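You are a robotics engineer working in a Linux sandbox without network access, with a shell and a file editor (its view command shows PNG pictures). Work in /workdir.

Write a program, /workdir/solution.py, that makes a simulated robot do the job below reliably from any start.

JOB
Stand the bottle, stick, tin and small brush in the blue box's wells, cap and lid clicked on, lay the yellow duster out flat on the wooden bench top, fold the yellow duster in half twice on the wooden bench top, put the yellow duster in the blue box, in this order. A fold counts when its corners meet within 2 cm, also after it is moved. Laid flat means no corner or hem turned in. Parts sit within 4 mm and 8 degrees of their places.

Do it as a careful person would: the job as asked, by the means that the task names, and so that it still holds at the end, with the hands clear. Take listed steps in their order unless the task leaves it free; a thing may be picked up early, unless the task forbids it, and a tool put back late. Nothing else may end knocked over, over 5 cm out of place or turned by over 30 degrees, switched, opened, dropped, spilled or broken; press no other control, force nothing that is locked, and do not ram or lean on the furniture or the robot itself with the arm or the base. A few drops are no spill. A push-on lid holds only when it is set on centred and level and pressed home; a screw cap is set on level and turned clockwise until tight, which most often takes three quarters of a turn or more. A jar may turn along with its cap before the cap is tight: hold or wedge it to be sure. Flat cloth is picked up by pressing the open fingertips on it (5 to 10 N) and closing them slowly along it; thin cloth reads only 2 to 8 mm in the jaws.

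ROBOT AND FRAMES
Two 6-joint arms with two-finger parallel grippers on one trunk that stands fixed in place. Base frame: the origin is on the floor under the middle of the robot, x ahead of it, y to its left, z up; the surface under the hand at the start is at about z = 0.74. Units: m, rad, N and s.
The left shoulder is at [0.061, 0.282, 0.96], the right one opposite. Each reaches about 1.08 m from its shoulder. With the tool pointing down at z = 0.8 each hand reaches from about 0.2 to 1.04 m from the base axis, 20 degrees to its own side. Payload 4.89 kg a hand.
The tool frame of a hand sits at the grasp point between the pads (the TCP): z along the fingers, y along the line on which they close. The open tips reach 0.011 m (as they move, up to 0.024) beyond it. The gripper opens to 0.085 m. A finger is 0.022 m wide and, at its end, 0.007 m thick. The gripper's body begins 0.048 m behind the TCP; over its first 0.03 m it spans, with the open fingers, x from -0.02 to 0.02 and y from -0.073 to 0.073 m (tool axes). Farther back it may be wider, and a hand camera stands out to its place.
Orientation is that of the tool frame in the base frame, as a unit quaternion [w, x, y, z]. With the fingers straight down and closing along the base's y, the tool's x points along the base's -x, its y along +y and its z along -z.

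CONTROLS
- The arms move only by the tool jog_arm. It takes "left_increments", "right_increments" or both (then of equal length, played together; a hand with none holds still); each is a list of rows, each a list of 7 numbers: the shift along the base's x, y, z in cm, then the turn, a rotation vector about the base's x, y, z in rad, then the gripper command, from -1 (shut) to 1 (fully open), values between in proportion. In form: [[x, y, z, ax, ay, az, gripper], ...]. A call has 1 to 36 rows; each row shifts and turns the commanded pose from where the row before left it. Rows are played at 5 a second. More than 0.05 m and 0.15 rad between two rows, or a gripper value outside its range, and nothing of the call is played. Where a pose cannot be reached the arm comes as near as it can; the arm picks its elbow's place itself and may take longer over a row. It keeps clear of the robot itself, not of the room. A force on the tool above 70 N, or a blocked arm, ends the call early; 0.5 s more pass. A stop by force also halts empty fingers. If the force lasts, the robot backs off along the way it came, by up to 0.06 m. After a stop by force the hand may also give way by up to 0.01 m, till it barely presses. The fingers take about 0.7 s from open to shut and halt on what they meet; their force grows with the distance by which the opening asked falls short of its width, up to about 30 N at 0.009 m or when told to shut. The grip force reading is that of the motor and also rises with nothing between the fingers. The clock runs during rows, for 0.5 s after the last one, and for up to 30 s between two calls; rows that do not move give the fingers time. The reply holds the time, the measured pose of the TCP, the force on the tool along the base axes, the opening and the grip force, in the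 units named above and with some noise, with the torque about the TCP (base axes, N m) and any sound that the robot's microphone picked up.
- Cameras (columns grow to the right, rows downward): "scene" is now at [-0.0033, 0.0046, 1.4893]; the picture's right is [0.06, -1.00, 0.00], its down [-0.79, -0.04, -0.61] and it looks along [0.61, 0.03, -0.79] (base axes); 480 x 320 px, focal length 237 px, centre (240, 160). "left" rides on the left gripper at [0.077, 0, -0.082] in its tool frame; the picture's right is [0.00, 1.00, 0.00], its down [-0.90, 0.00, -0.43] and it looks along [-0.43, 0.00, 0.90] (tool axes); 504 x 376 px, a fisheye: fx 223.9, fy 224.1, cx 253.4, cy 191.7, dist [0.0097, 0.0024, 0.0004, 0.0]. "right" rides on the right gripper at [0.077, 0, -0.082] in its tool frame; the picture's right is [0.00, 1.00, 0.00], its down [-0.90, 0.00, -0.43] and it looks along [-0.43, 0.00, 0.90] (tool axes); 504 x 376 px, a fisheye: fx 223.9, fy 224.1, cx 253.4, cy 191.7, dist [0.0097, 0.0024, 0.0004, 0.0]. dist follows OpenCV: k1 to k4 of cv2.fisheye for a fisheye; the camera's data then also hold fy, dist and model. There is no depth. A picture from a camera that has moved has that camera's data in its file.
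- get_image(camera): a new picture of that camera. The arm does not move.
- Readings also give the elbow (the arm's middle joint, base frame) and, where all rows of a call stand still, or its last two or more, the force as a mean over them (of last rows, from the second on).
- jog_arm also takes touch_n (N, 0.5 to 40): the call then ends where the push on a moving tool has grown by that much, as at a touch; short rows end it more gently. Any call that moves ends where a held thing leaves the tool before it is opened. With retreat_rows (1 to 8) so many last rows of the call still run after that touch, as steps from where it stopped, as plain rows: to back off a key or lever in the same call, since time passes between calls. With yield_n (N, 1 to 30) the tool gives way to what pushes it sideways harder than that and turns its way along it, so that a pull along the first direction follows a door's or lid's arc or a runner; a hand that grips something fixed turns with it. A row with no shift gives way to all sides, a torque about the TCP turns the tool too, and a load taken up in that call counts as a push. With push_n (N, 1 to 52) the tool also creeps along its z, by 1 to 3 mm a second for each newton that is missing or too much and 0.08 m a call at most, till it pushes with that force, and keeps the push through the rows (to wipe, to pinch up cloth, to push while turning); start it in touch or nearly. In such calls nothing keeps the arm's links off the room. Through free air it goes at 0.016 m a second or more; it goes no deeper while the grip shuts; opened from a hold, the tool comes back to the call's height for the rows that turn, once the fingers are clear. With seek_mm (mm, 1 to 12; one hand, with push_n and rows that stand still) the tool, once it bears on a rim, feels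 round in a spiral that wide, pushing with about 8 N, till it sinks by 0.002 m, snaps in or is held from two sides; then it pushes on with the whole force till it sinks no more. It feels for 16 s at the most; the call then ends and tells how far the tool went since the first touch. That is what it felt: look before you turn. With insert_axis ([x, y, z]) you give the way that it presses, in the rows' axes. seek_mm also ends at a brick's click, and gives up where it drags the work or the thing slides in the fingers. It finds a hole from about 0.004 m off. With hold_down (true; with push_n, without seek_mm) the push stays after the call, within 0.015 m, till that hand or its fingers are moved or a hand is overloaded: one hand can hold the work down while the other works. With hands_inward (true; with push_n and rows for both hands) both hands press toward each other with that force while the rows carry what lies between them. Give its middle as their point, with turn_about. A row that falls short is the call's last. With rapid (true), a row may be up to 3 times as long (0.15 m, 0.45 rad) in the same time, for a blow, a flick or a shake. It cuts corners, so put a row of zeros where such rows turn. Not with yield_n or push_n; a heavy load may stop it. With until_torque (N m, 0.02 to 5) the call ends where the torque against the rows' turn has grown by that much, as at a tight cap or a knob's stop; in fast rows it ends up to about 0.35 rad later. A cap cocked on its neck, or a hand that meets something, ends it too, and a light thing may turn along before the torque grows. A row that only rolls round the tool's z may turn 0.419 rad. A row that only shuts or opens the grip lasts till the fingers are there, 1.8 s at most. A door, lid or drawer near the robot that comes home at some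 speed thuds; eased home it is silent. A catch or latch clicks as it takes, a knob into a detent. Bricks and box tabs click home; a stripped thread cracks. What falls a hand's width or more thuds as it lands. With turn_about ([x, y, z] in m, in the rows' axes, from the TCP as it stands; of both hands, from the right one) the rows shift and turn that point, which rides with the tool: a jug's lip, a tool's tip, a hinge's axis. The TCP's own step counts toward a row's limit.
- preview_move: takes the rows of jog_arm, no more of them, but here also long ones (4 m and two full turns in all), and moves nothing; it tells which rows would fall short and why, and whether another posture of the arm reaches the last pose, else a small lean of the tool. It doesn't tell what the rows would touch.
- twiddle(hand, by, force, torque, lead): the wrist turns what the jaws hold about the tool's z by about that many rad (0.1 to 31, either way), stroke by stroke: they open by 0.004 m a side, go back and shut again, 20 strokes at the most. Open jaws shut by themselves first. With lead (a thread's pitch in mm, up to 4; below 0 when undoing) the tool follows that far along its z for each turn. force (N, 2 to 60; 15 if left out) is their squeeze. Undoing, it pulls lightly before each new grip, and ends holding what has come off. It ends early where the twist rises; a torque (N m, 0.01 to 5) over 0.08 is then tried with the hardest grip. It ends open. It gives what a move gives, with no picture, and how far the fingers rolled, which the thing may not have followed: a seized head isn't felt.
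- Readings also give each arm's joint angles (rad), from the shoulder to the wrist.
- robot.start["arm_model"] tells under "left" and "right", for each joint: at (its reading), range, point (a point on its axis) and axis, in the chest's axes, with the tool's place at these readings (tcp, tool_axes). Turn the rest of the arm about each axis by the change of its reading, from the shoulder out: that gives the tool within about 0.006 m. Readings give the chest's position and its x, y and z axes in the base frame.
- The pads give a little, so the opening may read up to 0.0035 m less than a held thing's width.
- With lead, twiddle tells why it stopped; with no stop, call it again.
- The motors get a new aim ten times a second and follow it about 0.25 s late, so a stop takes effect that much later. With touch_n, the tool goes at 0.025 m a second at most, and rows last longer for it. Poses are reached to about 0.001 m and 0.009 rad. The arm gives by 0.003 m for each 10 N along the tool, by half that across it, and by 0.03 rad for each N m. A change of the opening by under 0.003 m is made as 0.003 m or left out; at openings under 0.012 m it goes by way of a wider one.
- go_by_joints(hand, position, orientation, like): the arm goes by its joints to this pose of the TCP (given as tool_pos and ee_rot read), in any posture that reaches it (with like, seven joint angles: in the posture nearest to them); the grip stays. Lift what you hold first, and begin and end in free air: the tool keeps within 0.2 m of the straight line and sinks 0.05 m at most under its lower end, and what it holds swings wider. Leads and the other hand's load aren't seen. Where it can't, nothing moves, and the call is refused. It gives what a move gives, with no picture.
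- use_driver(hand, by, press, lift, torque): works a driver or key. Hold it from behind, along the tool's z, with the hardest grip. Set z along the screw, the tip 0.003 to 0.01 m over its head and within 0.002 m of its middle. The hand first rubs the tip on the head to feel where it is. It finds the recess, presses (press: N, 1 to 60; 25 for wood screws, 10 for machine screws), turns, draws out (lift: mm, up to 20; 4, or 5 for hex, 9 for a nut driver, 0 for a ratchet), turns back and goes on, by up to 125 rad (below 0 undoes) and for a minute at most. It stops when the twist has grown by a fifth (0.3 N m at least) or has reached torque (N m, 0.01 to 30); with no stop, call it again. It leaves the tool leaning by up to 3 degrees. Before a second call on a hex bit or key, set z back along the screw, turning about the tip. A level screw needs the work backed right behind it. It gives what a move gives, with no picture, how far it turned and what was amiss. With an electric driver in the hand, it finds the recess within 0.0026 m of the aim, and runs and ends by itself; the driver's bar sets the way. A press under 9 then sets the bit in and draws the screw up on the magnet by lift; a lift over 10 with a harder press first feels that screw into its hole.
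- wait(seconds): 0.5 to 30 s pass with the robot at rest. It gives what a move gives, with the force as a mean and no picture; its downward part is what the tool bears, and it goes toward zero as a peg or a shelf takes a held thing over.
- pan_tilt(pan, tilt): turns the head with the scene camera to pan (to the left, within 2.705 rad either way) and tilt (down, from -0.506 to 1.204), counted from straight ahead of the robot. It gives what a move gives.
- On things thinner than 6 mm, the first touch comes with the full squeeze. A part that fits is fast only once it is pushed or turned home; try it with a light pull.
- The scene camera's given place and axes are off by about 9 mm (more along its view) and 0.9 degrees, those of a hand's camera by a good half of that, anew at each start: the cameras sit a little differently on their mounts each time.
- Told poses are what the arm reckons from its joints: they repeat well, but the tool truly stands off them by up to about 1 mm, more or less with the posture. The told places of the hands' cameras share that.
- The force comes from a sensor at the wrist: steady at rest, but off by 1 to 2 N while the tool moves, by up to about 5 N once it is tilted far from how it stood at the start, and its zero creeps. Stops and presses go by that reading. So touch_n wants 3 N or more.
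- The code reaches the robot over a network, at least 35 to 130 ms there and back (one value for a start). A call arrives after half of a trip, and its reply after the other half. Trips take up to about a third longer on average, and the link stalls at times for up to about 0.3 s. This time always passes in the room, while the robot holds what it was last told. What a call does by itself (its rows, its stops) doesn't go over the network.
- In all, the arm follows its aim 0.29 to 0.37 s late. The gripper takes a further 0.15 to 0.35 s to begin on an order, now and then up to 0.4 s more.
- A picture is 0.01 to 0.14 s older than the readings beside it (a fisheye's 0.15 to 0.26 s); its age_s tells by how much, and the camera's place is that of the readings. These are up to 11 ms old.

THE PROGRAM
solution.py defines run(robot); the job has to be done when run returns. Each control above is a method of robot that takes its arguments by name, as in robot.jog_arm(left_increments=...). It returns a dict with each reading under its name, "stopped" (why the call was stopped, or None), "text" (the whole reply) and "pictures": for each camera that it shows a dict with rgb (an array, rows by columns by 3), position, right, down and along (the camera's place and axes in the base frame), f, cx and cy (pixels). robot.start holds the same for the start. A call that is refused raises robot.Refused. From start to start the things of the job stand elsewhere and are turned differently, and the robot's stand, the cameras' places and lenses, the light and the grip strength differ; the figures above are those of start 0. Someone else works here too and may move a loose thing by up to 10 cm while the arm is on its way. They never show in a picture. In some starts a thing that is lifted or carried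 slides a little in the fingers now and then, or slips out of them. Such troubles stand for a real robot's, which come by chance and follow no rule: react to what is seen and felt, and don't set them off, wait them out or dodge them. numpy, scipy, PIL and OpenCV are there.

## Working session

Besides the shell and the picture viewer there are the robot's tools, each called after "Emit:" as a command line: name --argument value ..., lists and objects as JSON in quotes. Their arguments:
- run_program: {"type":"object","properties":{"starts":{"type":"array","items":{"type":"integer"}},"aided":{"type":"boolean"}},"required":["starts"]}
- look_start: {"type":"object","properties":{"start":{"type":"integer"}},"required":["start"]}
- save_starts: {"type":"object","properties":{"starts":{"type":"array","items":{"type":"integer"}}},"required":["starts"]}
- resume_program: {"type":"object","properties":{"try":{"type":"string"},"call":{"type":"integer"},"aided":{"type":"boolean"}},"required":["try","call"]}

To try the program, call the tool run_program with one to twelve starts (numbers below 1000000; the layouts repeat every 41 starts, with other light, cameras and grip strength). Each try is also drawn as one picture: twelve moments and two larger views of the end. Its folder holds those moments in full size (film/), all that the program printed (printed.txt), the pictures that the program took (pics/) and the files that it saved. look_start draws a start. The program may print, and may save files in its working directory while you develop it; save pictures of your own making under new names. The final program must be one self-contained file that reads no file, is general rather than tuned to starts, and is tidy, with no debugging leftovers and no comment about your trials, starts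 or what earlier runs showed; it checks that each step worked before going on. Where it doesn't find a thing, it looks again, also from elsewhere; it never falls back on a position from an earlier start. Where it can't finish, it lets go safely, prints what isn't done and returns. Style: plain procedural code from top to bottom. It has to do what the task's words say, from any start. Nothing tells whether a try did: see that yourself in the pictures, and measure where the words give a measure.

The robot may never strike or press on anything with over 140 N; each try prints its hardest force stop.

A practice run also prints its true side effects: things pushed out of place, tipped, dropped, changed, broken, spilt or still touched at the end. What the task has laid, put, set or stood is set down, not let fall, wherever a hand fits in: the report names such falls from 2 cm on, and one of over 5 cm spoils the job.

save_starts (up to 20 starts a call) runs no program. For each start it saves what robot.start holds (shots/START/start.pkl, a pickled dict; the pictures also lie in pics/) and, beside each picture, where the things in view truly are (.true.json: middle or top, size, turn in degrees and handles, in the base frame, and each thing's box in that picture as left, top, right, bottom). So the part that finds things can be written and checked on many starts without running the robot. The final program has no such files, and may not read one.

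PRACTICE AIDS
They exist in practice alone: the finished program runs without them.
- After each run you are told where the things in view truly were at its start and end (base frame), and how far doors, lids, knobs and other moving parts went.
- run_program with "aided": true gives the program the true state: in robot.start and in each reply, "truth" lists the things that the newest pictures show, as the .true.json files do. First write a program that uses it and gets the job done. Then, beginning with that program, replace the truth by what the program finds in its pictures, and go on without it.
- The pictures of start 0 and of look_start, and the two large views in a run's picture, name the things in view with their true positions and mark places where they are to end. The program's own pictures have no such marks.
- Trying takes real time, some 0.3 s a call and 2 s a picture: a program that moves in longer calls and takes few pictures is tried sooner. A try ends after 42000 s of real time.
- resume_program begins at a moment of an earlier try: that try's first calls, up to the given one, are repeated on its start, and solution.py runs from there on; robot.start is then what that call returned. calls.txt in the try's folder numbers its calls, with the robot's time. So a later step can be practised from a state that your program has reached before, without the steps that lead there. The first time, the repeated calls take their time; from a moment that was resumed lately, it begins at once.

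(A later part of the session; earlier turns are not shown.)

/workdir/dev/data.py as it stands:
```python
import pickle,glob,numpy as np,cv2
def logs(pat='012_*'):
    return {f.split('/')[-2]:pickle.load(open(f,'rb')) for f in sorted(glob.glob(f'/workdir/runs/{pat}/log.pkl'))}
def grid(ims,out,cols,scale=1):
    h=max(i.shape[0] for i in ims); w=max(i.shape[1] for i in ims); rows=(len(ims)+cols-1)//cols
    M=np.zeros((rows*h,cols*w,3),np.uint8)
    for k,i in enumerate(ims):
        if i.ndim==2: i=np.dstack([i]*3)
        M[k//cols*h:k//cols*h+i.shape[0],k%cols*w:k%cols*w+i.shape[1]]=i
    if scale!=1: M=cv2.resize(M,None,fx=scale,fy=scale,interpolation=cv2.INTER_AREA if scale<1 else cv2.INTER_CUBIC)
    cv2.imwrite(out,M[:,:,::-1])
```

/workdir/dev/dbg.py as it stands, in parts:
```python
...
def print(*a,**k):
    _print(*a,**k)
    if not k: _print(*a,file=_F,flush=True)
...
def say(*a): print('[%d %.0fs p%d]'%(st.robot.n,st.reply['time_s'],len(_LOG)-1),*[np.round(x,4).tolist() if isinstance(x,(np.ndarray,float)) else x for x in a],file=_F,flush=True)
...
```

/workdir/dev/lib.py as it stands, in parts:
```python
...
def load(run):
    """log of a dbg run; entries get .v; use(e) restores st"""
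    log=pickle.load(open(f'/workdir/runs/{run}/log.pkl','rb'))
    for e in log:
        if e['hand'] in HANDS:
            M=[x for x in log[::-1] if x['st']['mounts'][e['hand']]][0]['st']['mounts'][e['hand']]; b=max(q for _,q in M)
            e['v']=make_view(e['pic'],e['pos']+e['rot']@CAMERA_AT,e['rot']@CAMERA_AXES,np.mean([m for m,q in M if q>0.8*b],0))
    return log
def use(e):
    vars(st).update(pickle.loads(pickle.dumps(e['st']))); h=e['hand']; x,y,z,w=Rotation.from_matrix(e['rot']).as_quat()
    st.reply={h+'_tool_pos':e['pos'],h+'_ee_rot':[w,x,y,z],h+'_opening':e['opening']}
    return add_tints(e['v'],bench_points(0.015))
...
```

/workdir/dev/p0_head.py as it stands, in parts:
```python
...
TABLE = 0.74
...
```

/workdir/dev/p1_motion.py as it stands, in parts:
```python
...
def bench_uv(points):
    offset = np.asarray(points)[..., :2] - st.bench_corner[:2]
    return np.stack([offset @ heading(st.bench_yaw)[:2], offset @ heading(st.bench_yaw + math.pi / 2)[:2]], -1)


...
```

```bash
cd /workdir/runs; for s in 0 3 5 10 26 40; do echo "=== s$s"; grep -n -E "F1|F2|BOX|clamp_edge|hanging|pre-release|see_duster|duster:" 048_start$s/say.txt | sed -n '/F1/,$p' | cut -c1-230 | head -16; done
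```

```text
=== s0
32:F1 pairs 5 5 seen 154 314 6
33:[342 659s p56] see_duster  340 548 3 | 343 545 1 | 31 560 1 | 34 560 2 open 0.49
35:[350 673s p57] see_duster  290 556 3 | 293 553 1 | -19 560 -10 | -20 558 -5 open 0.49
37:[355 684s p58] clamp_edge tips -3 533 3 op 2.4 F [1, -1, 6] / -2 428 3 op 9.6 F [-1, 1, -2] 286 555 3 | 291 553 1 | -21 557 13 | -19 555 13 open 0.5
42:[367 695s p63] pre-release tips 267 529 11 op 2.0 F [-2, 3, 11] / 267 427 14 op 2.4 F [-2, 0, 1] 289 555 5 | 292 553 1 | 266 552 32 | 267 551 29 open 0.25
43:[374 709s p64] see_duster  289 555 1 | 293 553 1 | 299 552 3 | 297 551 2 open 0.26
45:F2 spread 10 seen 156 159 11
46:[382 723s p65] see_duster  127 553 2 | 130 552 1 | 131 550 4 | 134 547 3 open 0.26
48:[387 734s p66] clamp_edge tips -3 533 5 op 4.0 F [1, -1, 6] / -3 424 3 op 7.6 F [1, 1, 1] 126 552 2 | 129 551 1 | 129 545 5 | 133 542 4 open 0.26
49:[389 742s p67] hanging tips 232 218 165 op 4.0 F [-3, -2, 1] / 232 109 165 op 7.2 F [1, 2, -1] 242 236 32 | 233 233 31 | 255 230 35 | 242 225 28 open 0.06
50:[391 745s p68] pre-release tips 100 218 26 op 4.0 F [-2, -2, 0] / 101 111 27 op 7.2 F [1, 2, -1] 203 238 5 | 196 231 5 | 223 230 5 | 215 226 5 open 0.21
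51:[398 759s p69] see_duster  204 238 5 | 196 231 5 | 219 231 5 | 215 227 5 open 0.25
53:BOX spread 23 seen 148 160 15
=== s3
51:F1 pairs 11 16 seen 154 316 15
52:[385 807s p60] see_duster  34 556 1 | 341 540 1 | 331 549 1 | 46 544 2 open 0.49
54:[393 820s p61] see_duster  -17 561 -9 | 294 542 1 | 282 553 1 | -9 544 -3 open 0.49
56:[401 833s p62] see_duster  -13 559 -7 | 291 542 1 | 280 552 1 | -5 542 -2 open 0.49
58:[409 846s p63] see_duster  -11 559 -3 | 291 542 1 | 280 552 1 | -4 542 -1 open 0.49
60:[414 858s p64] clamp_edge tips -2 530 4 op 2.3 F [2, -2, 9] / -3 426 3 op 1.9 F [2, -1, 1] -16 556 11 | 289 537 1 | 277 548 1 | -6 539 6 open 0.48
65:[426 869s p69] pre-release tips 255 524 11 op 2.3 F [-2, 2, 12] / 262 425 14 op 1.9 F [1, 1, 0] 255 550 27 | 291 536 1 | 285 549 1 | 255 533 16 open 0.24
66:[433 884s p70] see_duster  274 553 9 | 291 536 1 | 286 550 1 | 270 536 8 open 0.26
68:F2 spread 26 seen 155 157 8
69:[441 898s p71] see_duster  116 559 9 | 137 539 1 | 130 553 1 | 115 540 8 open 0.26
71:[449 910s p72] see_duster  124 554 9 | 143 533 1 | 137 547 1 | 121 535 8 open 0.26
73:[454 923s p73] clamp_edge tips -2 535 4 op 3.4 F [3, -1, 11] / -2 428 6 op 3.0 F [3, -3, 7] 117 555 3 | 141 528 1 | 135 542 1 | 120 532 10 open 0.25
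74:[456 931s p74] hanging tips 231 214 163 op 2.7 F [-1, -2, 2] / 233 107 162 op 2.7 F [3, 1, -2] 255 234 47 | 216 211 20 | 229 218 22 | 243 211 37 open 0.06
75:[458 934s p75] pre-release tips 101 216 27 op 2.7 F [-2, -3, 3] / 101 108 27 op 2.7 F [3, 2, -1] 213 240 13 | 196 218 4 | 210 228 5 | 215 221 14 open 0.22
76:[465 948s p76] see_duster  210 240 12 | 196 218 4 | 210 228 5 | 212 220 14 open 0.26
78:BOX spread 27 seen 154 160 8
=== s5
59:F1 pairs 11 11 seen 154 314 9
60:[420 844s p60] see_duster  329 556 7 | 31 554 1 | 26 545 1 | 336 557 9 open 0.49
62:[428 858s p61] see_duster  283 559 7 | -16 561 -10 | -20 552 -13 | 288 561 9 open 0.5
64:[433 871s p62] clamp_edge tips -3 532 4 op 2.5 F [8, -4, 8] / -3 430 8 op 2.5 F [5, -2, 8] 279 558 7 | -20 559 13 | -22 552 14 | 285 558 9 open 0.49
69:[445 883s p67] pre-release tips 262 536 11 op 2.2 F [-3, 2, 12] / 265 432 14 op 2.2 F [3, -1, 0] 290 552 1 | 263 563 29 | 262 556 33 | 287 561 1 open 0.24
70:[452 897s p68] see_duster  290 552 3 | 289 561 16 | 291 556 16 | 288 560 3 open 0.25
72:F2 spread 16 seen 158 158 5
73:[460 911s p69] see_duster  131 547 3 | 129 556 16 | 130 549 16 | 129 555 3 open 0.26
75:[465 925s p70] clamp_edge tips -2 533 5 op 4.0 F [8, -5, 9] / -2 427 4 op 3.2 F [3, 0, 2] 129 545 3 | 127 550 16 | 127 544 16 | 127 552 4 open 0.25
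76:[467 933s p71] hanging tips 233 213 164 op 3.6 F [-2, -4, 2] / 234 106 165 op 2.9 F [6, 2, -2] 239 223 32 | 256 224 35 | 256 222 38 | 239 225 32 open 0.06
77:[469 936s p72] pre-release tips 101 214 26 op 3.6 F [0, -4, 2] / 103 107 27 op 2.9 F [5, 2, -2] 208 230 5 | 221 229 14 | 228 225 17 | 186 235 6 open 0.22
78:[476 951s p73] see_duster  208 230 5 | 221 229 14 | 225 226 16 | 186 235 5 open 0.25
80:BOX spread 42 seen 156 156 4
=== s10
50:F1 pairs 8 13 seen 155 309 8
51:[410 807s p59] see_duster  339 546 5 | 326 549 1 | 31 551 12 | 35 553 4 open 0.5
53:[418 820s p60] see_duster  292 552 5 | 279 557 1 | -25 554 -1 | -19 558 -6 open 0.49
55:[423 834s p61] clamp_edge tips -3 532 5 op 2.0 F [3, -2, 6] / -3 429 8 op 2.0 F [2, 0, 8] 290 552 5 | 278 557 1 | -24 552 16 | -18 556 12 open 0.49
60:[435 846s p66] pre-release tips 280 531 10 op 2.0 F [-4, 3, 10] / 274 439 13 op 2.0 F [-1, 1, 0] 309 550 2 | 305 553 1 | 280 551 32 | 280 555 28 open 0.25
61:[442 859s p67] see_duster  311 549 1 | 306 552 1 | 314 551 5 | 309 555 6 open 0.26
63:F2 spread 9 seen 160 160 6
64:[450 873s p68] see_duster  140 548 1 | 135 551 1 | 143 549 5 | 130 555 4 open 0.27
66:[455 886s p69] clamp_edge tips -2 535 5 op 3.6 F [2, -2, 5] / -2 428 6 op 3.2 F [3, 0, 6] 135 543 2 | 130 546 1 | 137 543 5 | 123 550 4 open 0.25
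67:[457 894s p70] hanging tips 234 214 163 op 3.6 F [-3, -1, 1] / 233 108 163 op 2.9 F [2, 3, 0] 226 221 22 | 235 213 27 | 241 219 20 | 242 224 33 open 0.06
68:[459 897s p71] pre-release tips 102 216 28 op 3.2 F [-2, -2, 4] / 103 110 27 op 2.9 F [3, 4, 0] 198 229 5 | 201 207 4 | 226 223 5 | 223 224 6 open 0.22
69:[466 912s p72] see_duster  198 229 5 | 201 207 4 | 226 223 5 | 222 224 8 open 0.25
71:BOX spread 30 seen 149 157 7
=== s26
36:F1 pairs 8 9 seen 155 315 7
37:[320 606s p48] see_duster  34 542 2 | 337 544 3 | 342 546 1 | 32 554 1 open 0.51
39:[328 619s p49] see_duster  -19 546 -2 | 291 553 3 | 296 555 1 | -18 558 -8 open 0.49
41:[333 632s p50] clamp_edge tips -3 534 3 op 2.3 F [0, 1, 1] / -3 432 5 op 2.9 F [1, 0, 6] -19 545 11 | 285 549 3 | 291 551 1 | -18 557 11 open 0.49
46:[345 643s p55] pre-release tips 270 526 11 op 2.1 F [-3, -3, 13] / 267 422 13 op 2.1 F [4, 4, 0] 271 537 28 | 285 549 4 | 291 551 1 | 270 549 28 open 0.25
47:[352 657s p56] see_duster  296 517 2 | 286 549 3 | 291 551 1 | 290 521 5 open 0.27
49:F2 spread 34 seen 155 163 29
50:duster: the corners of the folded duster do not meet
51:[356 662s p57] see_duster  296 517 2 | 286 549 3 | 291 551 1 | 290 521 5 open 0.27
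54:[365 692s p58] see_duster  125 689 1 | 132 664 1 | 50 645 2 | 125 697 1 open 0.22
56:[378 733s p59] see_duster  103 646 1 | 227 453 2 | 162 429 11 | 56 591 43 open 0.31
58:[391 770s p60] see_duster  273 467 4 | 97 491 1 | 26 623 1 | 303 557 1 open 0.37
61:[405 798s p62] see_duster  322 338 7 | 67 495 1 | 93 600 1 | 295 379 1 open 0.54
64:[420 832s p64] see_duster  232 349 1 | -11 416 -67 | 10 696 3 | 234 586 1 open 0.77
66:[428 845s p65] see_duster  338 400 1 | 30 410 3 | 48 684 2 | 262 612 1 open 0.78
71:[447 891s p67] see_duster  -6 368 -62 | -3 672 -64 | 248 674 1 | 235 377 11 open 0.81
=== s40
60:F1 pairs 11 12 seen 156 315 6
61:[420 873s p59] see_duster  337 562 1 | 331 555 8 | 35 544 13 | 26 551 7 open 0.5
63:[428 886s p60] see_duster  290 562 1 | 284 555 8 | -18 549 11 | -25 555 1 open 0.5
65:[433 899s p61] clamp_edge tips -3 532 4 op 1.9 F [1, -2, 8] / -2 430 6 op 2.4 F [0, 0, 8] 289 560 1 | 282 552 8 | -18 549 12 | -23 555 14 open 0.49
70:[445 910s p66] pre-release tips 265 534 11 op 1.9 F [-8, -3, 14] / 266 429 14 op 1.9 F [6, 6, -1] 291 560 2 | 286 553 5 | 266 551 28 | 265 558 35 open 0.24
71:[452 924s p67] see_duster  291 560 1 | 287 554 2 | 297 547 2 | 293 549 4 open 0.25
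73:F2 spread 14 seen 156 156 7
74:[460 938s p68] see_duster  127 551 1 | 123 546 6 | 130 520 4 | 114 521 6 open 0.25
76:[468 949s p69] see_duster  137 549 1 | 132 542 6 | 138 517 5 | 124 520 7 open 0.27
78:[473 963s p70] clamp_edge tips -3 535 3 op 9.6 F [0, -2, 4] / -2 426 7 op 3.6 F [0, 0, 9] 135 545 1 | 131 535 7 | 132 504 4 | 117 510 5 open 0.27
79:[475 970s p71] hanging tips 237 216 165 op 9.6 F [0, -1, 2] / 233 108 162 op 2.4 F [0, 1, 0] 244 232 25 | 253 193 16 | 241 176 28 | 259 187 53 open 0.09
80:[477 974s p72] pre-release tips 102 217 27 op 9.6 F [-1, -1, 2] / 102 109 27 op 2.4 F [0, 1, 2] 219 232 5 | 237 193 6 | 235 172 5 | 218 191 10 open 0.25
81:[484 988s p73] see_duster  219 232 5 | 237 195 5 | 235 173 5 | 217 192 11 open 0.29
83:BOX spread 61 seen 159 171 17
84:duster: the corners of the folded duster do not meet
85:[488 994s p74] see_duster  219 232 5 | 237 195 5 | 235 173 5 | 217 192 11 open 0.29
```

```bash
cd /workdir/dev; cat show.py raw.py | head -70; rm -f /tmp/m.png; python3 show.py -n 4 -s 380 048s40:67,68,69,73 048s5:68,69,73 048s10:69 048s26:56 048s3:70,76 048s0:69; ls -la /tmp/m.png
```

```text
# show.py [-n cols] [-s size] run:idx,idx ... : hand pictures rectified on the bench (raw with r suffix), scene pictures cropped
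from lib import *
a=sys.argv[1:]; N=6; S=200; U,V,H=0.17,0.5,0.24
while a[0][0]=='-':
    if a[0]=='-n': N=int(a[1])
    if a[0]=='-s': S=int(a[1])
    if a[0]=='-c': U,V,H=map(float,a[1].split(','))
    a=a[2:]
ims=[]
for x in a:
    r,idx=x.split(':'); r=r.replace('s','_start'); log=load(r)
    for i in idx.split(','):
        e=log[int(i.rstrip('r'))]; cell=2*H/S
        if e['hand'] in HANDS and i[-1]!='r':
            v=use(e); pts=grid_points(on_bench(U,V,TABLE+0.002),st.bench_yaw,H,H,cell/2)
            im=cv2.resize(np.clip(sample(v.rgb,project(v,pts)),0,255).astype(np.uint8),(S,S),interpolation=cv2.INTER_AREA)
            for c in e['truth']['yellow duster']['own_corners']:
                u,w=bench_uv(np.array(c)); cv2.circle(im,(int((w-V+H)/cell),int((u-U+H)/cell)),2,(0,0,255),-1)
            im=np.ascontiguousarray(im[::-1,::-1])
        elif e['hand'] in HANDS: im=cv2.resize(np.ascontiguousarray(e['pic']['rgb'][30:300,117:387]),(S,S),interpolation=cv2.INTER_AREA)
        else: im=cv2.resize(np.ascontiguousarray(e['pic']['rgb'][10:190,100:280]),(S,S),interpolation=cv2.INTER_CUBIC)
        cv2.putText(im,'%s:%s'%(r[9:],i),(2,12),0,0.42,(255,255,255)); ims.append(im)
while len(ims)%N and len(ims)>N: ims.append(ims[0]*0)
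cv2.imwrite('/tmp/m.png',np.vstack([np.hstack(ims[k:k+N]) for k in range(0,len(ims),N)])[...,::-1])
# raw.py x0,y0,w,h scale cols run:idx,.. : raw crops
from lib import *
x0,y0,w,h=map(int,sys.argv[1].split(',')); k=float(sys.argv[2]); N=int(sys.argv[3]); ims=[]
for x in sys.argv[4:]:
    r,idx=x.split(':'); r=r.replace('s','_start'); log=load(r)
    for i in idx.split(','):
        e=log[int(i)]
        im=cv2.resize(np.ascontiguousarray(e['pic']['rgb'][y0:y0+h,x0:x0+w]),None,fx=k,fy=k,interpolation=cv2.INTER_CUBIC)
        if e['hand'] in HANDS:
            v=use(e)
            for p in project(v,np.array(e['truth']['yellow duster']['own_corners'])): cv2.circle(im,(int((p[0]-x0+.5)*k),int((p[1]-y0+.5)*k)),2,(0,0,255),-1)
        cv2.putText(im,'%s:%s'%(r[9:],i),(2,12),0,0.42,(255,255,255)); ims.append(im)
while len(ims)%N and len(ims)>N: ims.append(ims[0]*0)
cv2.imwrite('/tmp/m.png',np.vstack([np.hstack(ims[k:k+N]) for k in range(0,len(ims),N)])[...,::-1])
-rw-r--r-- 1 agent agent 1939579 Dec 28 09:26 /tmp/m.png
```

View /tmp/m.png

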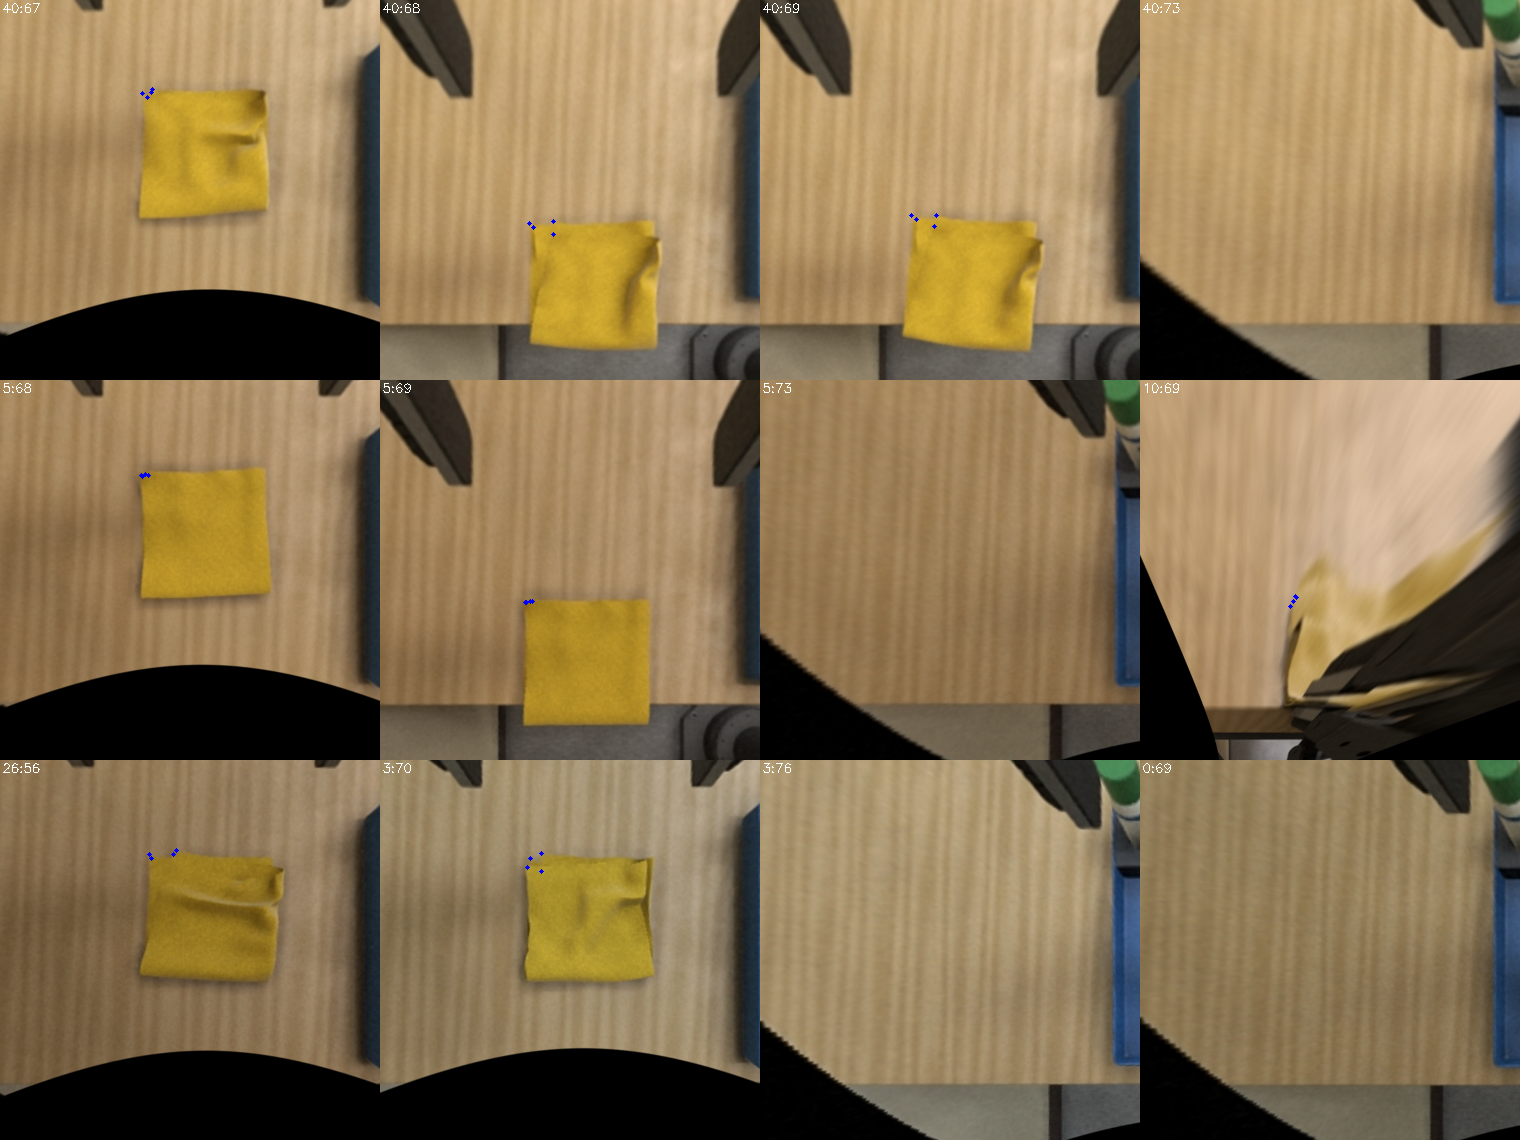

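```bash
cd /workdir/runs; echo s18; grep -v pinch 048_start18/say.txt | sed -n '/F1/q;p' | tail -14 | cut -c1-200; echo s1; cut -c1-170 048_start1/say.txt | tail -22
```

```text
s18
[398 817s p55] see_duster  247 679 1 | -9 670 -62 | -11 365 -61 | 239 396 13 open 0.79
[398 817s p55] shape_of sides 250 302 yaw 0.6 gap 11 near -1 674, -2 363, far 248 678, 244 381,
[406 830s p56] see_duster  332 670 1 | 20 660 1 | 23 356 1 | 327 387 11 open 0.96
[406 830s p56] shape_of sides 314 305 yaw 1.1 gap 15 near 22 663, 26 354, far 334 669, 332 372,
[414 843s p57] see_duster  286 677 1 | -22 675 -7 | -21 365 -12 | 279 396 13 open 0.95
[414 843s p57] shape_of sides 303 305 yaw 0.6 gap 15 near -16 678, -12 363, far 287 677, 283 381,
[419 856s p58] clamp_edge tips -2 651 4 op 1.5 F [5, -3, 4] / -2 389 5 op 2.4 F [3, -1, 5] 283 667 1 | -24 670 14 | -3 366 10 | 259 385 12 open 0.91
[422 863s p59] see_corner left 287 677 -> 283 666
[424 864s p60] see_corner right 283 381 -> 268 397
[427 866s p61] see_corner left 287 677 -> 284 666
[429 867s p62] see_corner right 283 381 -> 266 376
[431 869s p63] pre-release tips 259 640 8 op 1.5 F [0, 1, 5] / 243 403 7 op 2.0 F [1, 0, 1] 284 666 1 | 257 658 33 | 243 382 10 | 258 384 12 open 0.45
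[438 883s p64] see_duster  284 666 2 | 230 661 20 | 206 371 27 | 283 385 10 open 0.47
[438 883s p64] shape_of sides 154 301 yaw 0.6 gap 12 near 131 670, 140 363, far 284 666, 287 369,
s1
[204 345s p30] see_duster  129 489 10 | 190 531 4 | 144 338 1 | 82 366 1 open 0.27
[204 345s p30] shape_of sides 114 206 yaw 11.5 gap 35 near 78 511, 135 331, far 191 528, 210 338,
[208 358s p30] pinch left 173 504 -2.42 op 0.0028
[213 373s p31] see_duster  150 670 1 | -1 697 31 | 190 551 1 | 188 409 1 open 0.37
[221 395s p31] pinch left 187 437 1.89 op 0.0016
[226 412s p32] see_duster  229 533 15 | 330 439 1 | 160 552 1 | 14 688 5 open 0.52
[230 422s p32] pinch right 228 456 -3.01 op 0.0021
[233 428s p33] lift_and_stretch 0.322 93 366 104 | 200 196 229 | 93 323 127 | -66 503 252 open 0.23
[240 440s p34] see_duster  236 467 1 | 354 426 1 | 245 446 1 | 133 699 5 open 0.31
[244 450s p34] pinch right 264 479 2.0 op 0.0021
[247 456s p35] lift_and_stretch 0.275 347 489 110 | 321 302 199 | 337 411 197 | 346 675 286 open 0.15
duster: the duster is not to be seen
duster: the duster is not to be seen
duster: the duster is not to be seen
duster: the duster is not to be seen
duster: the duster is not to be seen
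duster: the duster is not to be seen
duster: the duster is not to be seen
duster: the duster is not to be seen
duster: the duster is not to be seen
duster: the duster is not to be seen
Not done: the duster is not folded and in the box
```

```bash
cd /workdir/runs; for s in 5 32; do echo s$s; grep -B7 -A2 "did not catch the duster's edge" 048_start$s/say.txt | cut -c1-200; done; for s in 0 3 5 10 26 40 18; do echo s$s; sed -n '/F1/q;p' 048_start$s/say.txt | tail -7 | grep -v shape_of| cut -c1-200; done
```

```text
s5
[297 587s p41] shape_of sides 313 302 yaw -1.8 gap 9 near 28 678, 18 377, far 336 669, 329 361,
[305 600s p42] see_duster  -8 375 -30 | -25 653 -16 | 269 672 1 | 273 368 17 open 0.88
[305 600s p42] shape_of sides 283 302 yaw 1.2 gap 11 near -12 656, -5 367, far 270 673, 275 365,
[313 614s p43] see_duster  -10 381 -30 | -25 656 -11 | 272 674 1 | 273 368 17 open 0.89
[313 614s p43] shape_of sides 283 307 yaw 0.8 gap 13 near -13 661, -5 371, far 272 675, 275 365,
[321 627s p44] see_duster  -12 388 -28 | -24 657 -6 | 272 673 1 | 273 368 17 open 0.89
[321 627s p44] shape_of sides 282 308 yaw 0.6 gap 14 near -14 663, -5 374, far 272 675, 275 365,
duster: the jaws did not catch the duster's edge
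[334 659s p45] see_duster  70 508 2 | 325 656 6 | 292 681 1 | 233 382 17 open 0.51
[334 659s p45] shape_of sides 152 312 yaw -14.5 gap 37 near 159 713, 82 411, far 303 668, 233 376,
s32
[348 743s p53] shape_of sides 315 308 yaw -0.3 gap 14 near 17 678, 29 376, far 331 678, 330 363,
[356 757s p54] see_duster  267 352 10 | -14 372 -16 | -18 669 -22 | 282 659 2 open 0.91
[356 757s p54] shape_of sides 283 310 yaw -1.8 gap 9 near -3 672, -2 360, far 285 659, 276 350,
[364 771s p55] see_duster  267 352 10 | -15 374 -16 | -18 669 -22 | 282 659 2 open 0.91
[364 771s p55] shape_of sides 282 309 yaw -1.9 gap 9 near -3 672, -2 361, far 285 659, 276 350,
[372 785s p56] see_duster  267 352 10 | -15 374 -15 | -18 669 -22 | 282 659 2 open 0.91
[372 785s p56] shape_of sides 282 309 yaw -1.9 gap 8 near -4 671, -3 360, far 284 658, 275 349,
duster: the jaws did not catch the duster's edge
[385 820s p57] see_duster  239 368 5 | 65 553 10 | 314 656 16 | 249 679 1 open 0.49
[385 820s p57] shape_of sides 167 294 yaw -17.3 gap 50 near 155 684, 99 449, far 314 656, 228 370,
s0
[318 623s p50] see_corner left 291 669 -> 292 671
[320 624s p51] see_corner right 285 362 -> 288 363
[323 626s p52] see_corner left 291 669 -> 292 671
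[325 627s p53] see_corner right 285 362 -> 296 365
[327 628s p54] pre-release tips 274 646 10 op 1.6 F [1, 0, 8] / 275 393 8 op 1.6 F [-1, 3, 5] 275 375 36 | 303 362 3 | 294 670 1 | 274 670 28 open 0.48
[334 643s p55] see_duster  305 365 3 | 303 362 1 | 293 671 1 | 298 670 1 open 0.5
s3
[361 770s p54] see_corner left 289 673 -> 287 667
[363 772s p55] see_corner right 287 369 -> 289 362
[366 774s p56] see_corner left 289 673 -> 287 667
[368 775s p57] see_corner right 287 369 -> 296 359
[370 776s p58] pre-release tips 265 640 7 op 1.5 F [0, -2, 4] / 273 386 9 op 1.9 F [2, 3, 7] 288 668 1 | 304 353 1 | 274 363 16 | 266 651 12 open 0.47
[377 790s p59] see_duster  289 666 2 | 302 353 1 | 308 363 1 | 282 652 2 open 0.5
s5
[396 807s p54] see_corner left 286 670 -> 286 670
[398 808s p55] see_corner right 291 363 -> 295 363
[401 810s p56] see_corner left 286 670 -> 287 670
[403 812s p57] see_corner right 291 363 -> 306 364
[405 813s p58] pre-release tips 265 644 9 op 1.4 F [-1, 0, 6] / 286 391 6 op 2.2 F [0, 1, 4] 286 387 29 | 265 666 33 | 287 669 1 | 317 363 10 open 0.5
[412 827s p59] see_duster  312 372 11 | 296 666 1 | 286 670 1 | 316 362 10 open 0.5
s10
[386 772s p53] see_corner left 284 670 -> 286 663
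[388 773s p54] see_corner right 286 367 -> 289 367
[391 775s p55] see_corner left 284 670 -> 290 667
[393 776s p56] see_corner right 286 367 -> 292 368
[395 777s p57] pre-release tips 268 642 11 op 1.6 F [-4, 2, 10] / 273 395 10 op 1.6 F [-1, 2, 8] 293 367 6 | 272 379 25 | 267 666 31 | 293 666 11 open 0.48
[402 791s p58] see_duster  292 366 5 | 294 378 1 | 292 668 16 | 294 666 9 open 0.49
s26
[296 571s p42] see_corner left 288 675 -> 290 677
[298 572s p43] see_corner right 287 370 -> 290 369
[301 574s p44] see_corner left 288 675 -> 290 678
[303 575s p45] see_corner right 287 370 -> 290 369
[305 577s p46] pre-release tips 267 652 6 op 1.6 F [0, -1, 0] / 268 394 5 op 1.6 F [1, 1, 0] 267 673 21 | 268 374 21 | 292 368 1 | 289 677 1 open 0.51
[312 589s p47] see_duster  280 675 2 | 284 369 3 | 292 368 1 | 289 677 1 open 0.51
s40
[396 838s p53] see_corner left 288 658 -> 286 654
[398 838s p54] see_corner right 283 358 -> 286 351
[401 841s p55] see_corner left 288 658 -> 286 655
[403 842s p56] see_corner right 283 358 -> 287 350
[405 843s p57] pre-release tips 264 629 7 op 1.6 F [0, -1, 2] / 262 376 5 op 11.5 F [1, 0, 0] 288 352 1 | 257 366 31 | 265 649 25 | 283 659 12 open 0.5
[412 856s p58] see_duster  283 347 1 | 278 352 9 | 315 651 13 | 321 659 6 open 0.51
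s18
[422 863s p59] see_corner left 287 677 -> 283 666
[424 864s p60] see_corner right 283 381 -> 268 397
[427 866s p61] see_corner left 287 677 -> 284 666
[429 867s p62] see_corner right 283 381 -> 266 376
[431 869s p63] pre-release tips 259 640 8 op 1.5 F [0, 1, 5] / 243 403 7 op 2.0 F [1, 0, 1] 284 666 1 | 257 658 33 | 243 382 10 | 258 384 12 open 0.45
[438 883s p64] see_duster  284 666 2 | 230 661 20 | 206 371 27 | 283 385 10 open 0.47
```

```bash
cd /workdir/dev; rm -f /tmp/m.png; python3 show.py -n 4 -s 340 -c 0.15,0.52,0.22 048s18:56,57,64 048s5:41,42,44 048s32:53,54 048s0:55 048s10:58 048s40:58 048s1:35; grep -h -E "^\[.*(heard|STOP)|  \[" ../runs/048_start1/say.txt | head; sed -n '245,256p' ../runs/048_start1/calls.txt | cut -c1-150
```

```text
  [187] STOP stopped in row 13 (left hand): it sank and bears again, or is held from two sides; the com
245 453.2 s jog_arm
246 455.8 s jog_arm
247 455.8 s get_image
248 462.0 s jog_arm
249 464.5 s jog_arm
250 465.6 s jog_arm
251 467.0 s jog_arm
252 471.1 s jog_arm
253 475.0 s jog_arm
254 475.9 s jog_arm
255 476.0 s get_image
256 478.4 s jog_arm
```

View /tmp/m.png

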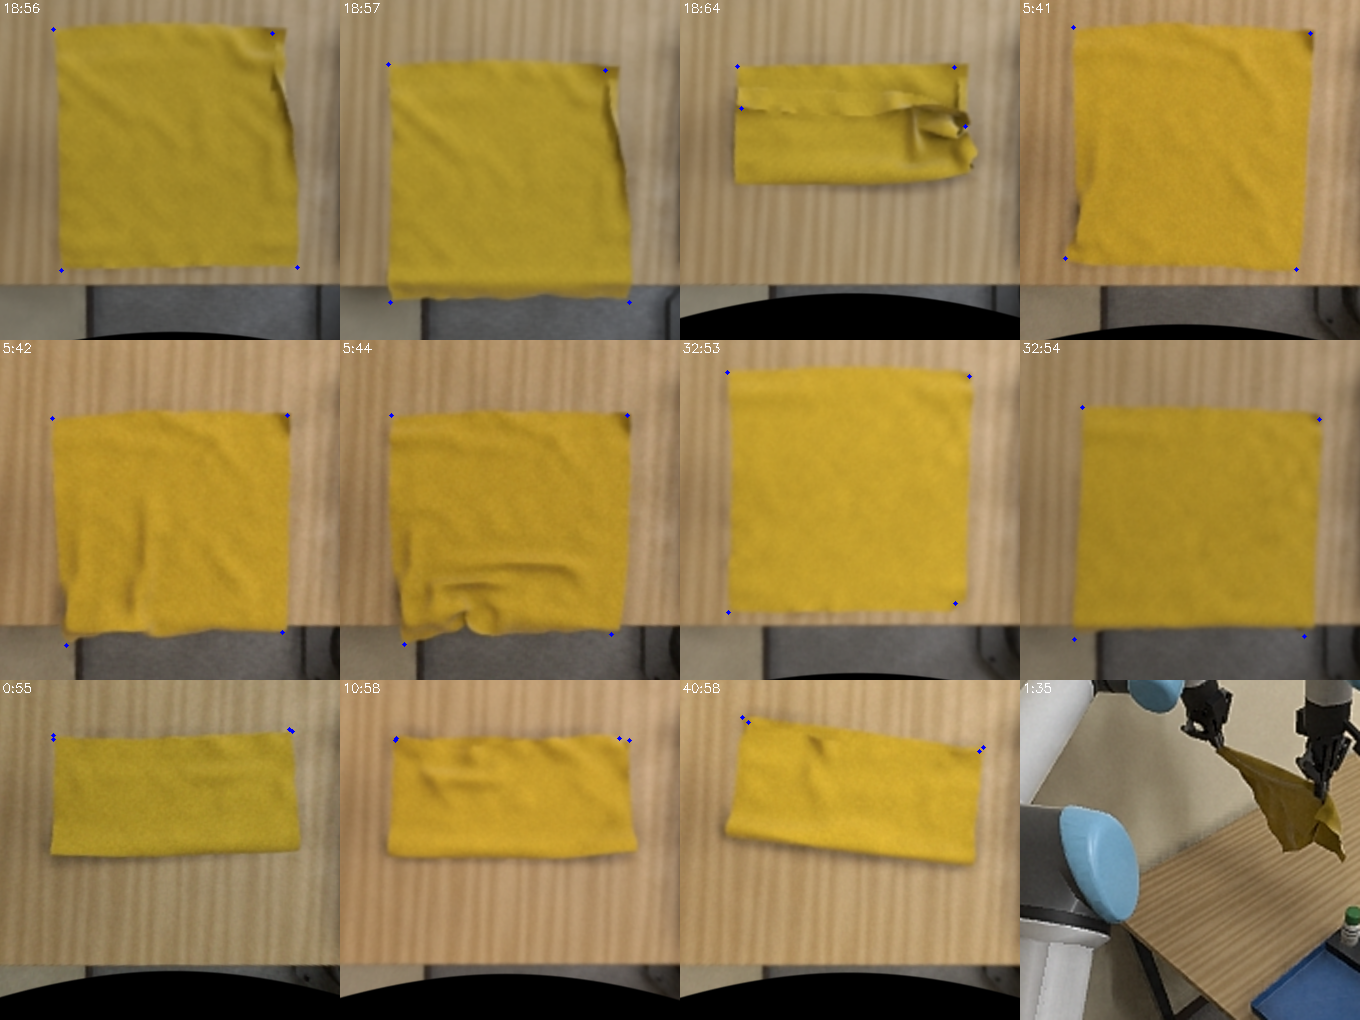

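```bash
cd /workdir/runs; python3 - <<'E'
import re,glob
for d in sorted(glob.glob('04[78]_start*')):
    out=[];L=open(d+'/say.txt').read().splitlines(); t0=None
    for i,l in enumerate(L):
        m=re.match(r'\[(\d+) (\d+)s p(\d+)\] (\w+)',l)
        if not m: 
            if l.startswith('duster') and (not out or not out[-1].startswith('!')): out.append('!'+l[8:30])
            continue
        if m[4]=='clamp_edge': out.append('CLAMP@'+m[2]); break
        if m[4]=='lift_and_stretch': out.append('S%.0f'%(1000*float(l.split()[4])))
        if m[4]=='shape_of':
            op=L[i-1].split()[-1]; w=l.split(); g=w[w.index('gap')+1]
            z=[int(x.split()[2]) for x in L[i-1].split('see_duster')[1].split('open')[0].split('|')]
            if t0 is None: t0=m[2]; out.append('t0='+t0)
            elif min(z)>-5: out.append('%s/%s/z%d'%(op[2:],g,max(z)))
    print(d[:3],d[9:],' '.join(out))
E
```

```text
047 0 t0=360 S284 S204 S295 S239 97/9/z4 CLAMP@649
047 1 t0=382 S305 S224 98/8/z6 CLAMP@516
047 10 t0=315 S330 S234 95/11/z8 97/9/z6 CLAMP@504
047 13 t0=298 S332 S253 97/6/z1 CLAMP@481
047 18 t0=390 S305 S388 !the hands do not hold  35/62/z10 S293 S267 75/44/z10 S260 97/5/z10 97/6/z9 CLAMP@741
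047 2 
047 26 t0=332 !it slipped out of the  34/42/z12 S256 S317 !the hands do not hold  41/66/z30 S287 S215 84/44/z8 S268 96/9/z4 CLAMP@801
047 3 t0=391 S279 S275 9/14/z7 S263 97/9/z7 CLAMP@674
047 32 t0=373 S275 !it slipped out of the  36/43/z10 S293 S208 66/47/z6 S263 98/8/z4 CLAMP@675
047 39 t0=377 S334 !it slipped out of the  31/54/z31 S329 S230 S309 S232 63/67/z7 S265 95/14/z28 97/11/z22 CLAMP@850
047 40 t0=337 S327 S258 89/26/z2 S262 97/9/z4 CLAMP@570
047 5 t0=316 S323 S236 S338 S246 95/12/z1 CLAMP@597
048 0 t0=443 S322 S238 96/9/z4 CLAMP@617
048 1 t0=345 S322 S275 !the duster is not to b
048 10 t0=387 S259 S191 73/41/z35 S258 92/56/z10 S229 97/12/z13 CLAMP@766
048 13 
048 18 t0=406 S292 !it slipped out of the  21/49/z34 S311 S206 64/28/z16 S264 95/16/z12 S266 96/16/z12 S264 96/15/z11 CLAMP@856
048 2 
048 26 t0=334 S290 S243 7/60/z16 S262 98/7/z3 CLAMP@565
048 3 t0=383 S268 S462 !the hands do not hold  33/89/z8 S287 S194 85/37/z18 S264 98/12/z9 CLAMP@764
048 32 t0=462 S281 S246 93/16/z12 S263 98/15/z12 S269 99/14/z7 !the jaws did not catch 49/50/z16 S292 S245 96/14/z8 !it slipped out of the  42/52/z2
048 39 
048 40 t0=337 S283 S162 !the hands do not hold  38/40/z3 S314 !it slipped out of the  32/47/z2 S281 S211 76/15/z9 S266 98/7/z11 CLAMP@832
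048 5 t0=325 S328 S245 S285 S250 96/9/z17 !the jaws did not catch 51/37/z17 S338 S247 96/8/z15 CLAMP@801
```

```bash
cd /workdir/dev; for s in 18 32 5; do grep -E "see_duster.*open 0.9|see_duster.*open 0.[6-8]|pinch" ../runs/048_start$s/say.txt | sed -n '1,60p' | awk '{printf "%s ", $0; print ""}' | sed 's/see_duster //; s/ op 0.00.*//' | cut -c1-110 | tail -22 | head -19; echo; done
```

```text
[142 255s p23] pinch left 157 389 -6.87
[233 424s p36] pinch left 170 534 -2.16
[246 460s p37] pinch left 222 468 1.99
[255 486s p38] pinch right 260 548 -2.95 op 0.0144 
[269 516s p40] pinch right 235 450 1.83
[283 552s p41] pinch left 287 395 2.3
[292 579s p42] pinch right 208 494 3.14
[306 610s p44] pinch right 85 499 1.12
[325 650s p47]  3 627 2 | 13 421 8 | 326 423 2 | 283 594 16 open 0.64 
[329 659s p47] pinch left 39 448 0.03
[333 672s p47] pinch right 304 455 -3.12
[344 698s p49]  247 682 1 | -12 675 -62 | -11 370 -60 | 239 399 13 open 0.8 
[352 711s p50]  329 670 1 | 16 660 6 | 22 353 1 | 326 388 12 open 0.95 
[356 722s p50] pinch left 49 640 -1.55
[360 734s p50] pinch right 55 374 1.6
[371 758s p52]  247 679 1 | -9 672 -62 | -11 367 -61 | 240 397 13 open 0.79 
[379 772s p53]  332 671 1 | 19 661 1 | 22 356 1 | 327 388 12 open 0.96 
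[383 782s p53] pinch left 52 642 -1.55
[387 794s p53] pinch right 56 377 1.59

[286 600s p46]  -15 659 -78 | 125 661 11 | 241 391 1 | -19 377 -62 open 0.63 
[294 615s p47]  24 657 11 | 311 674 12 | 352 380 1 | 49 364 2 open 0.93 
[298 626s p47] pinch left 73 395 0.06
[302 638s p47] pinch right 335 412 -3.08
[313 664s p49]  243 676 7 | 233 387 13 | -9 370 -59 | -11 672 -62 open 0.8 
[321 679s p50]  324 664 12 | 312 373 12 | 14 362 1 | 15 667 6 open 0.98 
[325 689s p50] pinch left 37 393 0.01
[329 701s p50] pinch right 305 397 -3.13
[340 728s p52]  238 364 12 | -15 382 -48 | -10 674 -61 | 246 675 2 open 0.81 
[348 743s p53]  323 366 7 | 30 383 7 | 18 677 1 | 328 678 3 open 0.99 
[356 757s p54]  267 352 10 | -14 372 -16 | -18 669 -22 | 282 659 2 open 0.91 
[364 771s p55]  267 352 10 | -15 374 -16 | -18 669 -22 | 282 659 2 open 0.91 
[372 785s p56]  267 352 10 | -15 374 -15 | -18 669 -22 | 282 659 2 open 0.91 
[389 835s p57] pinch left 306 643 -2.8
[399 866s p58] pinch right 262 525 1.75
[413 897s p60] pinch right 189 442 1.62
[424 922s p62]  237 338 4 | 236 637 1 | -25 655 -48 | -14 380 -64 open 0.81 
[432 937s p63]  334 373 6 | 316 668 1 | 23 679 8 | 25 382 1 open 0.96 
[436 947s p63] pinch left 51 412 -0.03

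[203 344s p29] pinch left 172 502 -2.47
[217 387s p30] pinch left 284 520 2.54
[226 415s p31] pinch right 276 547 -2.68
[240 445s p33] pinch right 209 463 1.77
[255 488s p35] pinch left 199 361 2.53
[264 516s p36] pinch right 224 476 1.4
[278 546s p38] pinch right 146 429 1.43
[289 573s p40]  -2 378 -61 | -1 673 -51 | 228 679 1 | 242 375 17 open 0.79 
[297 587s p41]  21 383 2 | 36 682 5 | 334 671 1 | 327 365 17 open 0.96 
[305 600s p42]  -8 375 -30 | -25 653 -16 | 269 672 1 | 273 368 17 open 0.88 
[313 614s p43]  -10 381 -30 | -25 656 -11 | 272 674 1 | 273 368 17 open 0.89 
[321 627s p44]  -12 388 -28 | -24 657 -6 | 272 673 1 | 273 368 17 open 0.89 
[338 678s p45] pinch left 295 647 -3.14
[347 706s p46] pinch right 246 475 -2.98
[361 736s p48] pinch right 147 450 1.51
[372 761s p50]  -0 371 -64 | -34 596 -53 | 219 679 1 | 245 368 11 open 0.73 
[380 775s p51]  29 364 1 | 11 659 15 | 316 689 1 | 340 379 11 open 0.96 
[388 789s p52]  -12 366 -16 | -20 663 17 | 288 672 1 | 290 365 11 open 0.95 
```

```bash
cd /workdir/dev; rm -f /tmp/m.png; python3 raw.py 60,0,384,280 1.0 4 048s18:60,62 048s5:55,57 048s10:53,55 048s40:53,55
```

```text
(no output)
```

View /tmp/m.png

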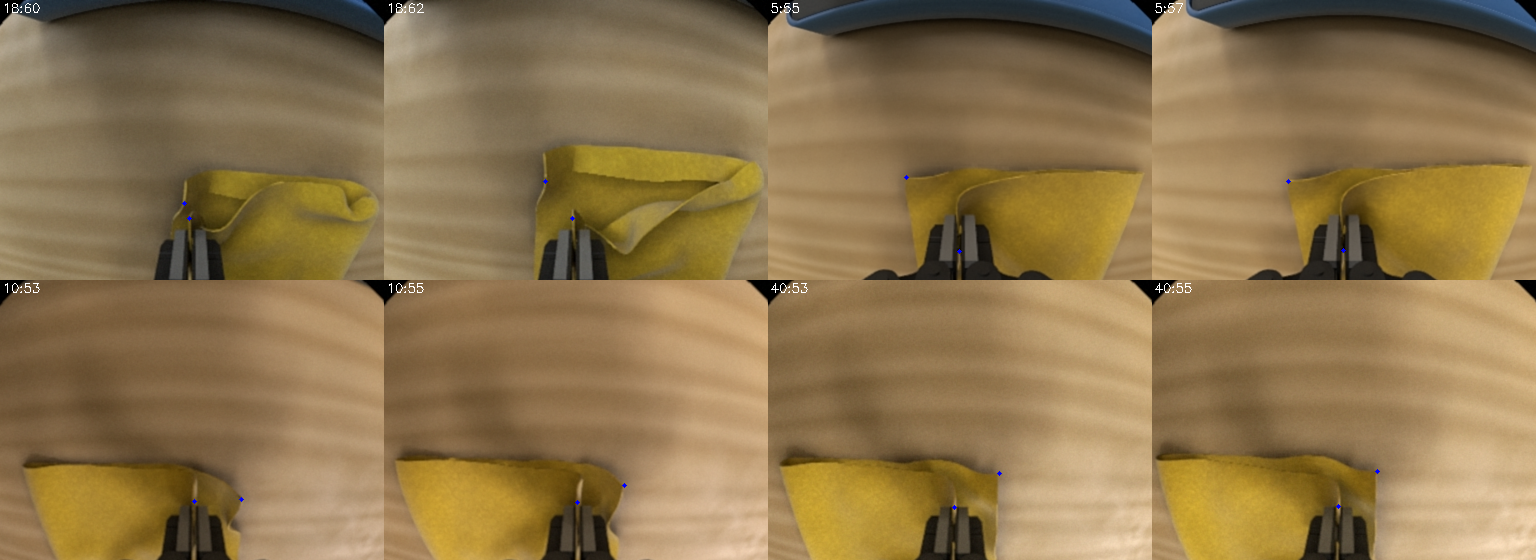

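```bash
cd /workdir/dev; python3 - <<'E'
from lib import *
log=load('048_start1')
for i in range(33,40):
    e=log[i]; 
    try: use(e)
    except Exception as x: pass
    d=e['truth']['yellow duster']; print(i,e['call'],e['hand'],e['tag'],'yellow duster' in e['fresh'],[np.round([*bench_uv(np.array(c)),c[2]-TABLE],2).tolist() for c in d['own_corners']],e['st']['heard'][-2:])
E
ls ../runs/048_start1/film; sed -n '244,258p' ../runs/048_start1/calls.txt | tr '\n' ';'; rm -f /tmp/m.png; python3 show.py -n 4 -s 330 -c 0.2,0.5,0.3 048s1:32,34,35,36
```

```text
33 233 scene _cs/g/take_two_corners/lay_out True [[0.09, 0.37, 0.1], [0.2, 0.2, 0.23], [0.09, 0.32, 0.13], [-0.07, 0.5, 0.25]] ['heard: snap']
34 240 right see_duster/g/see_duster True [[0.24, 0.47, 0.0], [0.35, 0.43, 0.0], [0.25, 0.45, 0.0], [0.13, 0.7, 0.01]] ['heard: snap']
35 247 scene _cs/g/lay_sheet/lay_out True [[0.35, 0.49, 0.11], [0.32, 0.3, 0.2], [0.34, 0.41, 0.2], [0.35, 0.68, 0.29]] ['heard: snap']
36 255 left see_duster/g/see_duster True [[0.03, 0.54, -0.74], [-0.08, 0.32, -0.72], [-0.08, 0.4, -0.72], [-0.02, 0.51, -0.73]] ['heard: snap']
37 258 left see_duster/g/see_duster True [[0.03, 0.54, -0.74], [-0.08, 0.32, -0.72], [-0.08, 0.4, -0.72], [-0.02, 0.51, -0.73]] ['heard: snap']
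38 261 left see_duster/g/see_duster True [[0.03, 0.54, -0.74], [-0.08, 0.32, -0.72], [-0.08, 0.4, -0.72], [-0.02, 0.51, -0.73]] ['heard: snap']
39 265 left see_duster/g/see_duster True [[0.03, 0.54, -0.74], [-0.08, 0.32, -0.72], [-0.08, 0.4, -0.72], [-0.02, 0.51, -0.73]] ['heard: snap']
00_0s.png
01_50s.png
02_77s.png
03_103s.png
04_129s.png
05_165s.png
06_217s.png
07_271s.png
08_337s.png
09_428s.png
10_507s.png
11_596s.png
244 449.9 s jog_arm;245 453.2 s jog_arm;246 455.8 s jog_arm;247 455.8 s get_image;248 462.0 s jog_arm;249 464.5 s jog_arm;250 465.6 s jog_arm;251 467.0 s jog_arm;252 471.1 s jog_arm;253 475.0 s jog_arm;254 475.9 s jog_arm;255 476.0 s get_image;256 478.4 s jog_arm;257 479.3 s jog_arm;258 479.4 s get_image;
```

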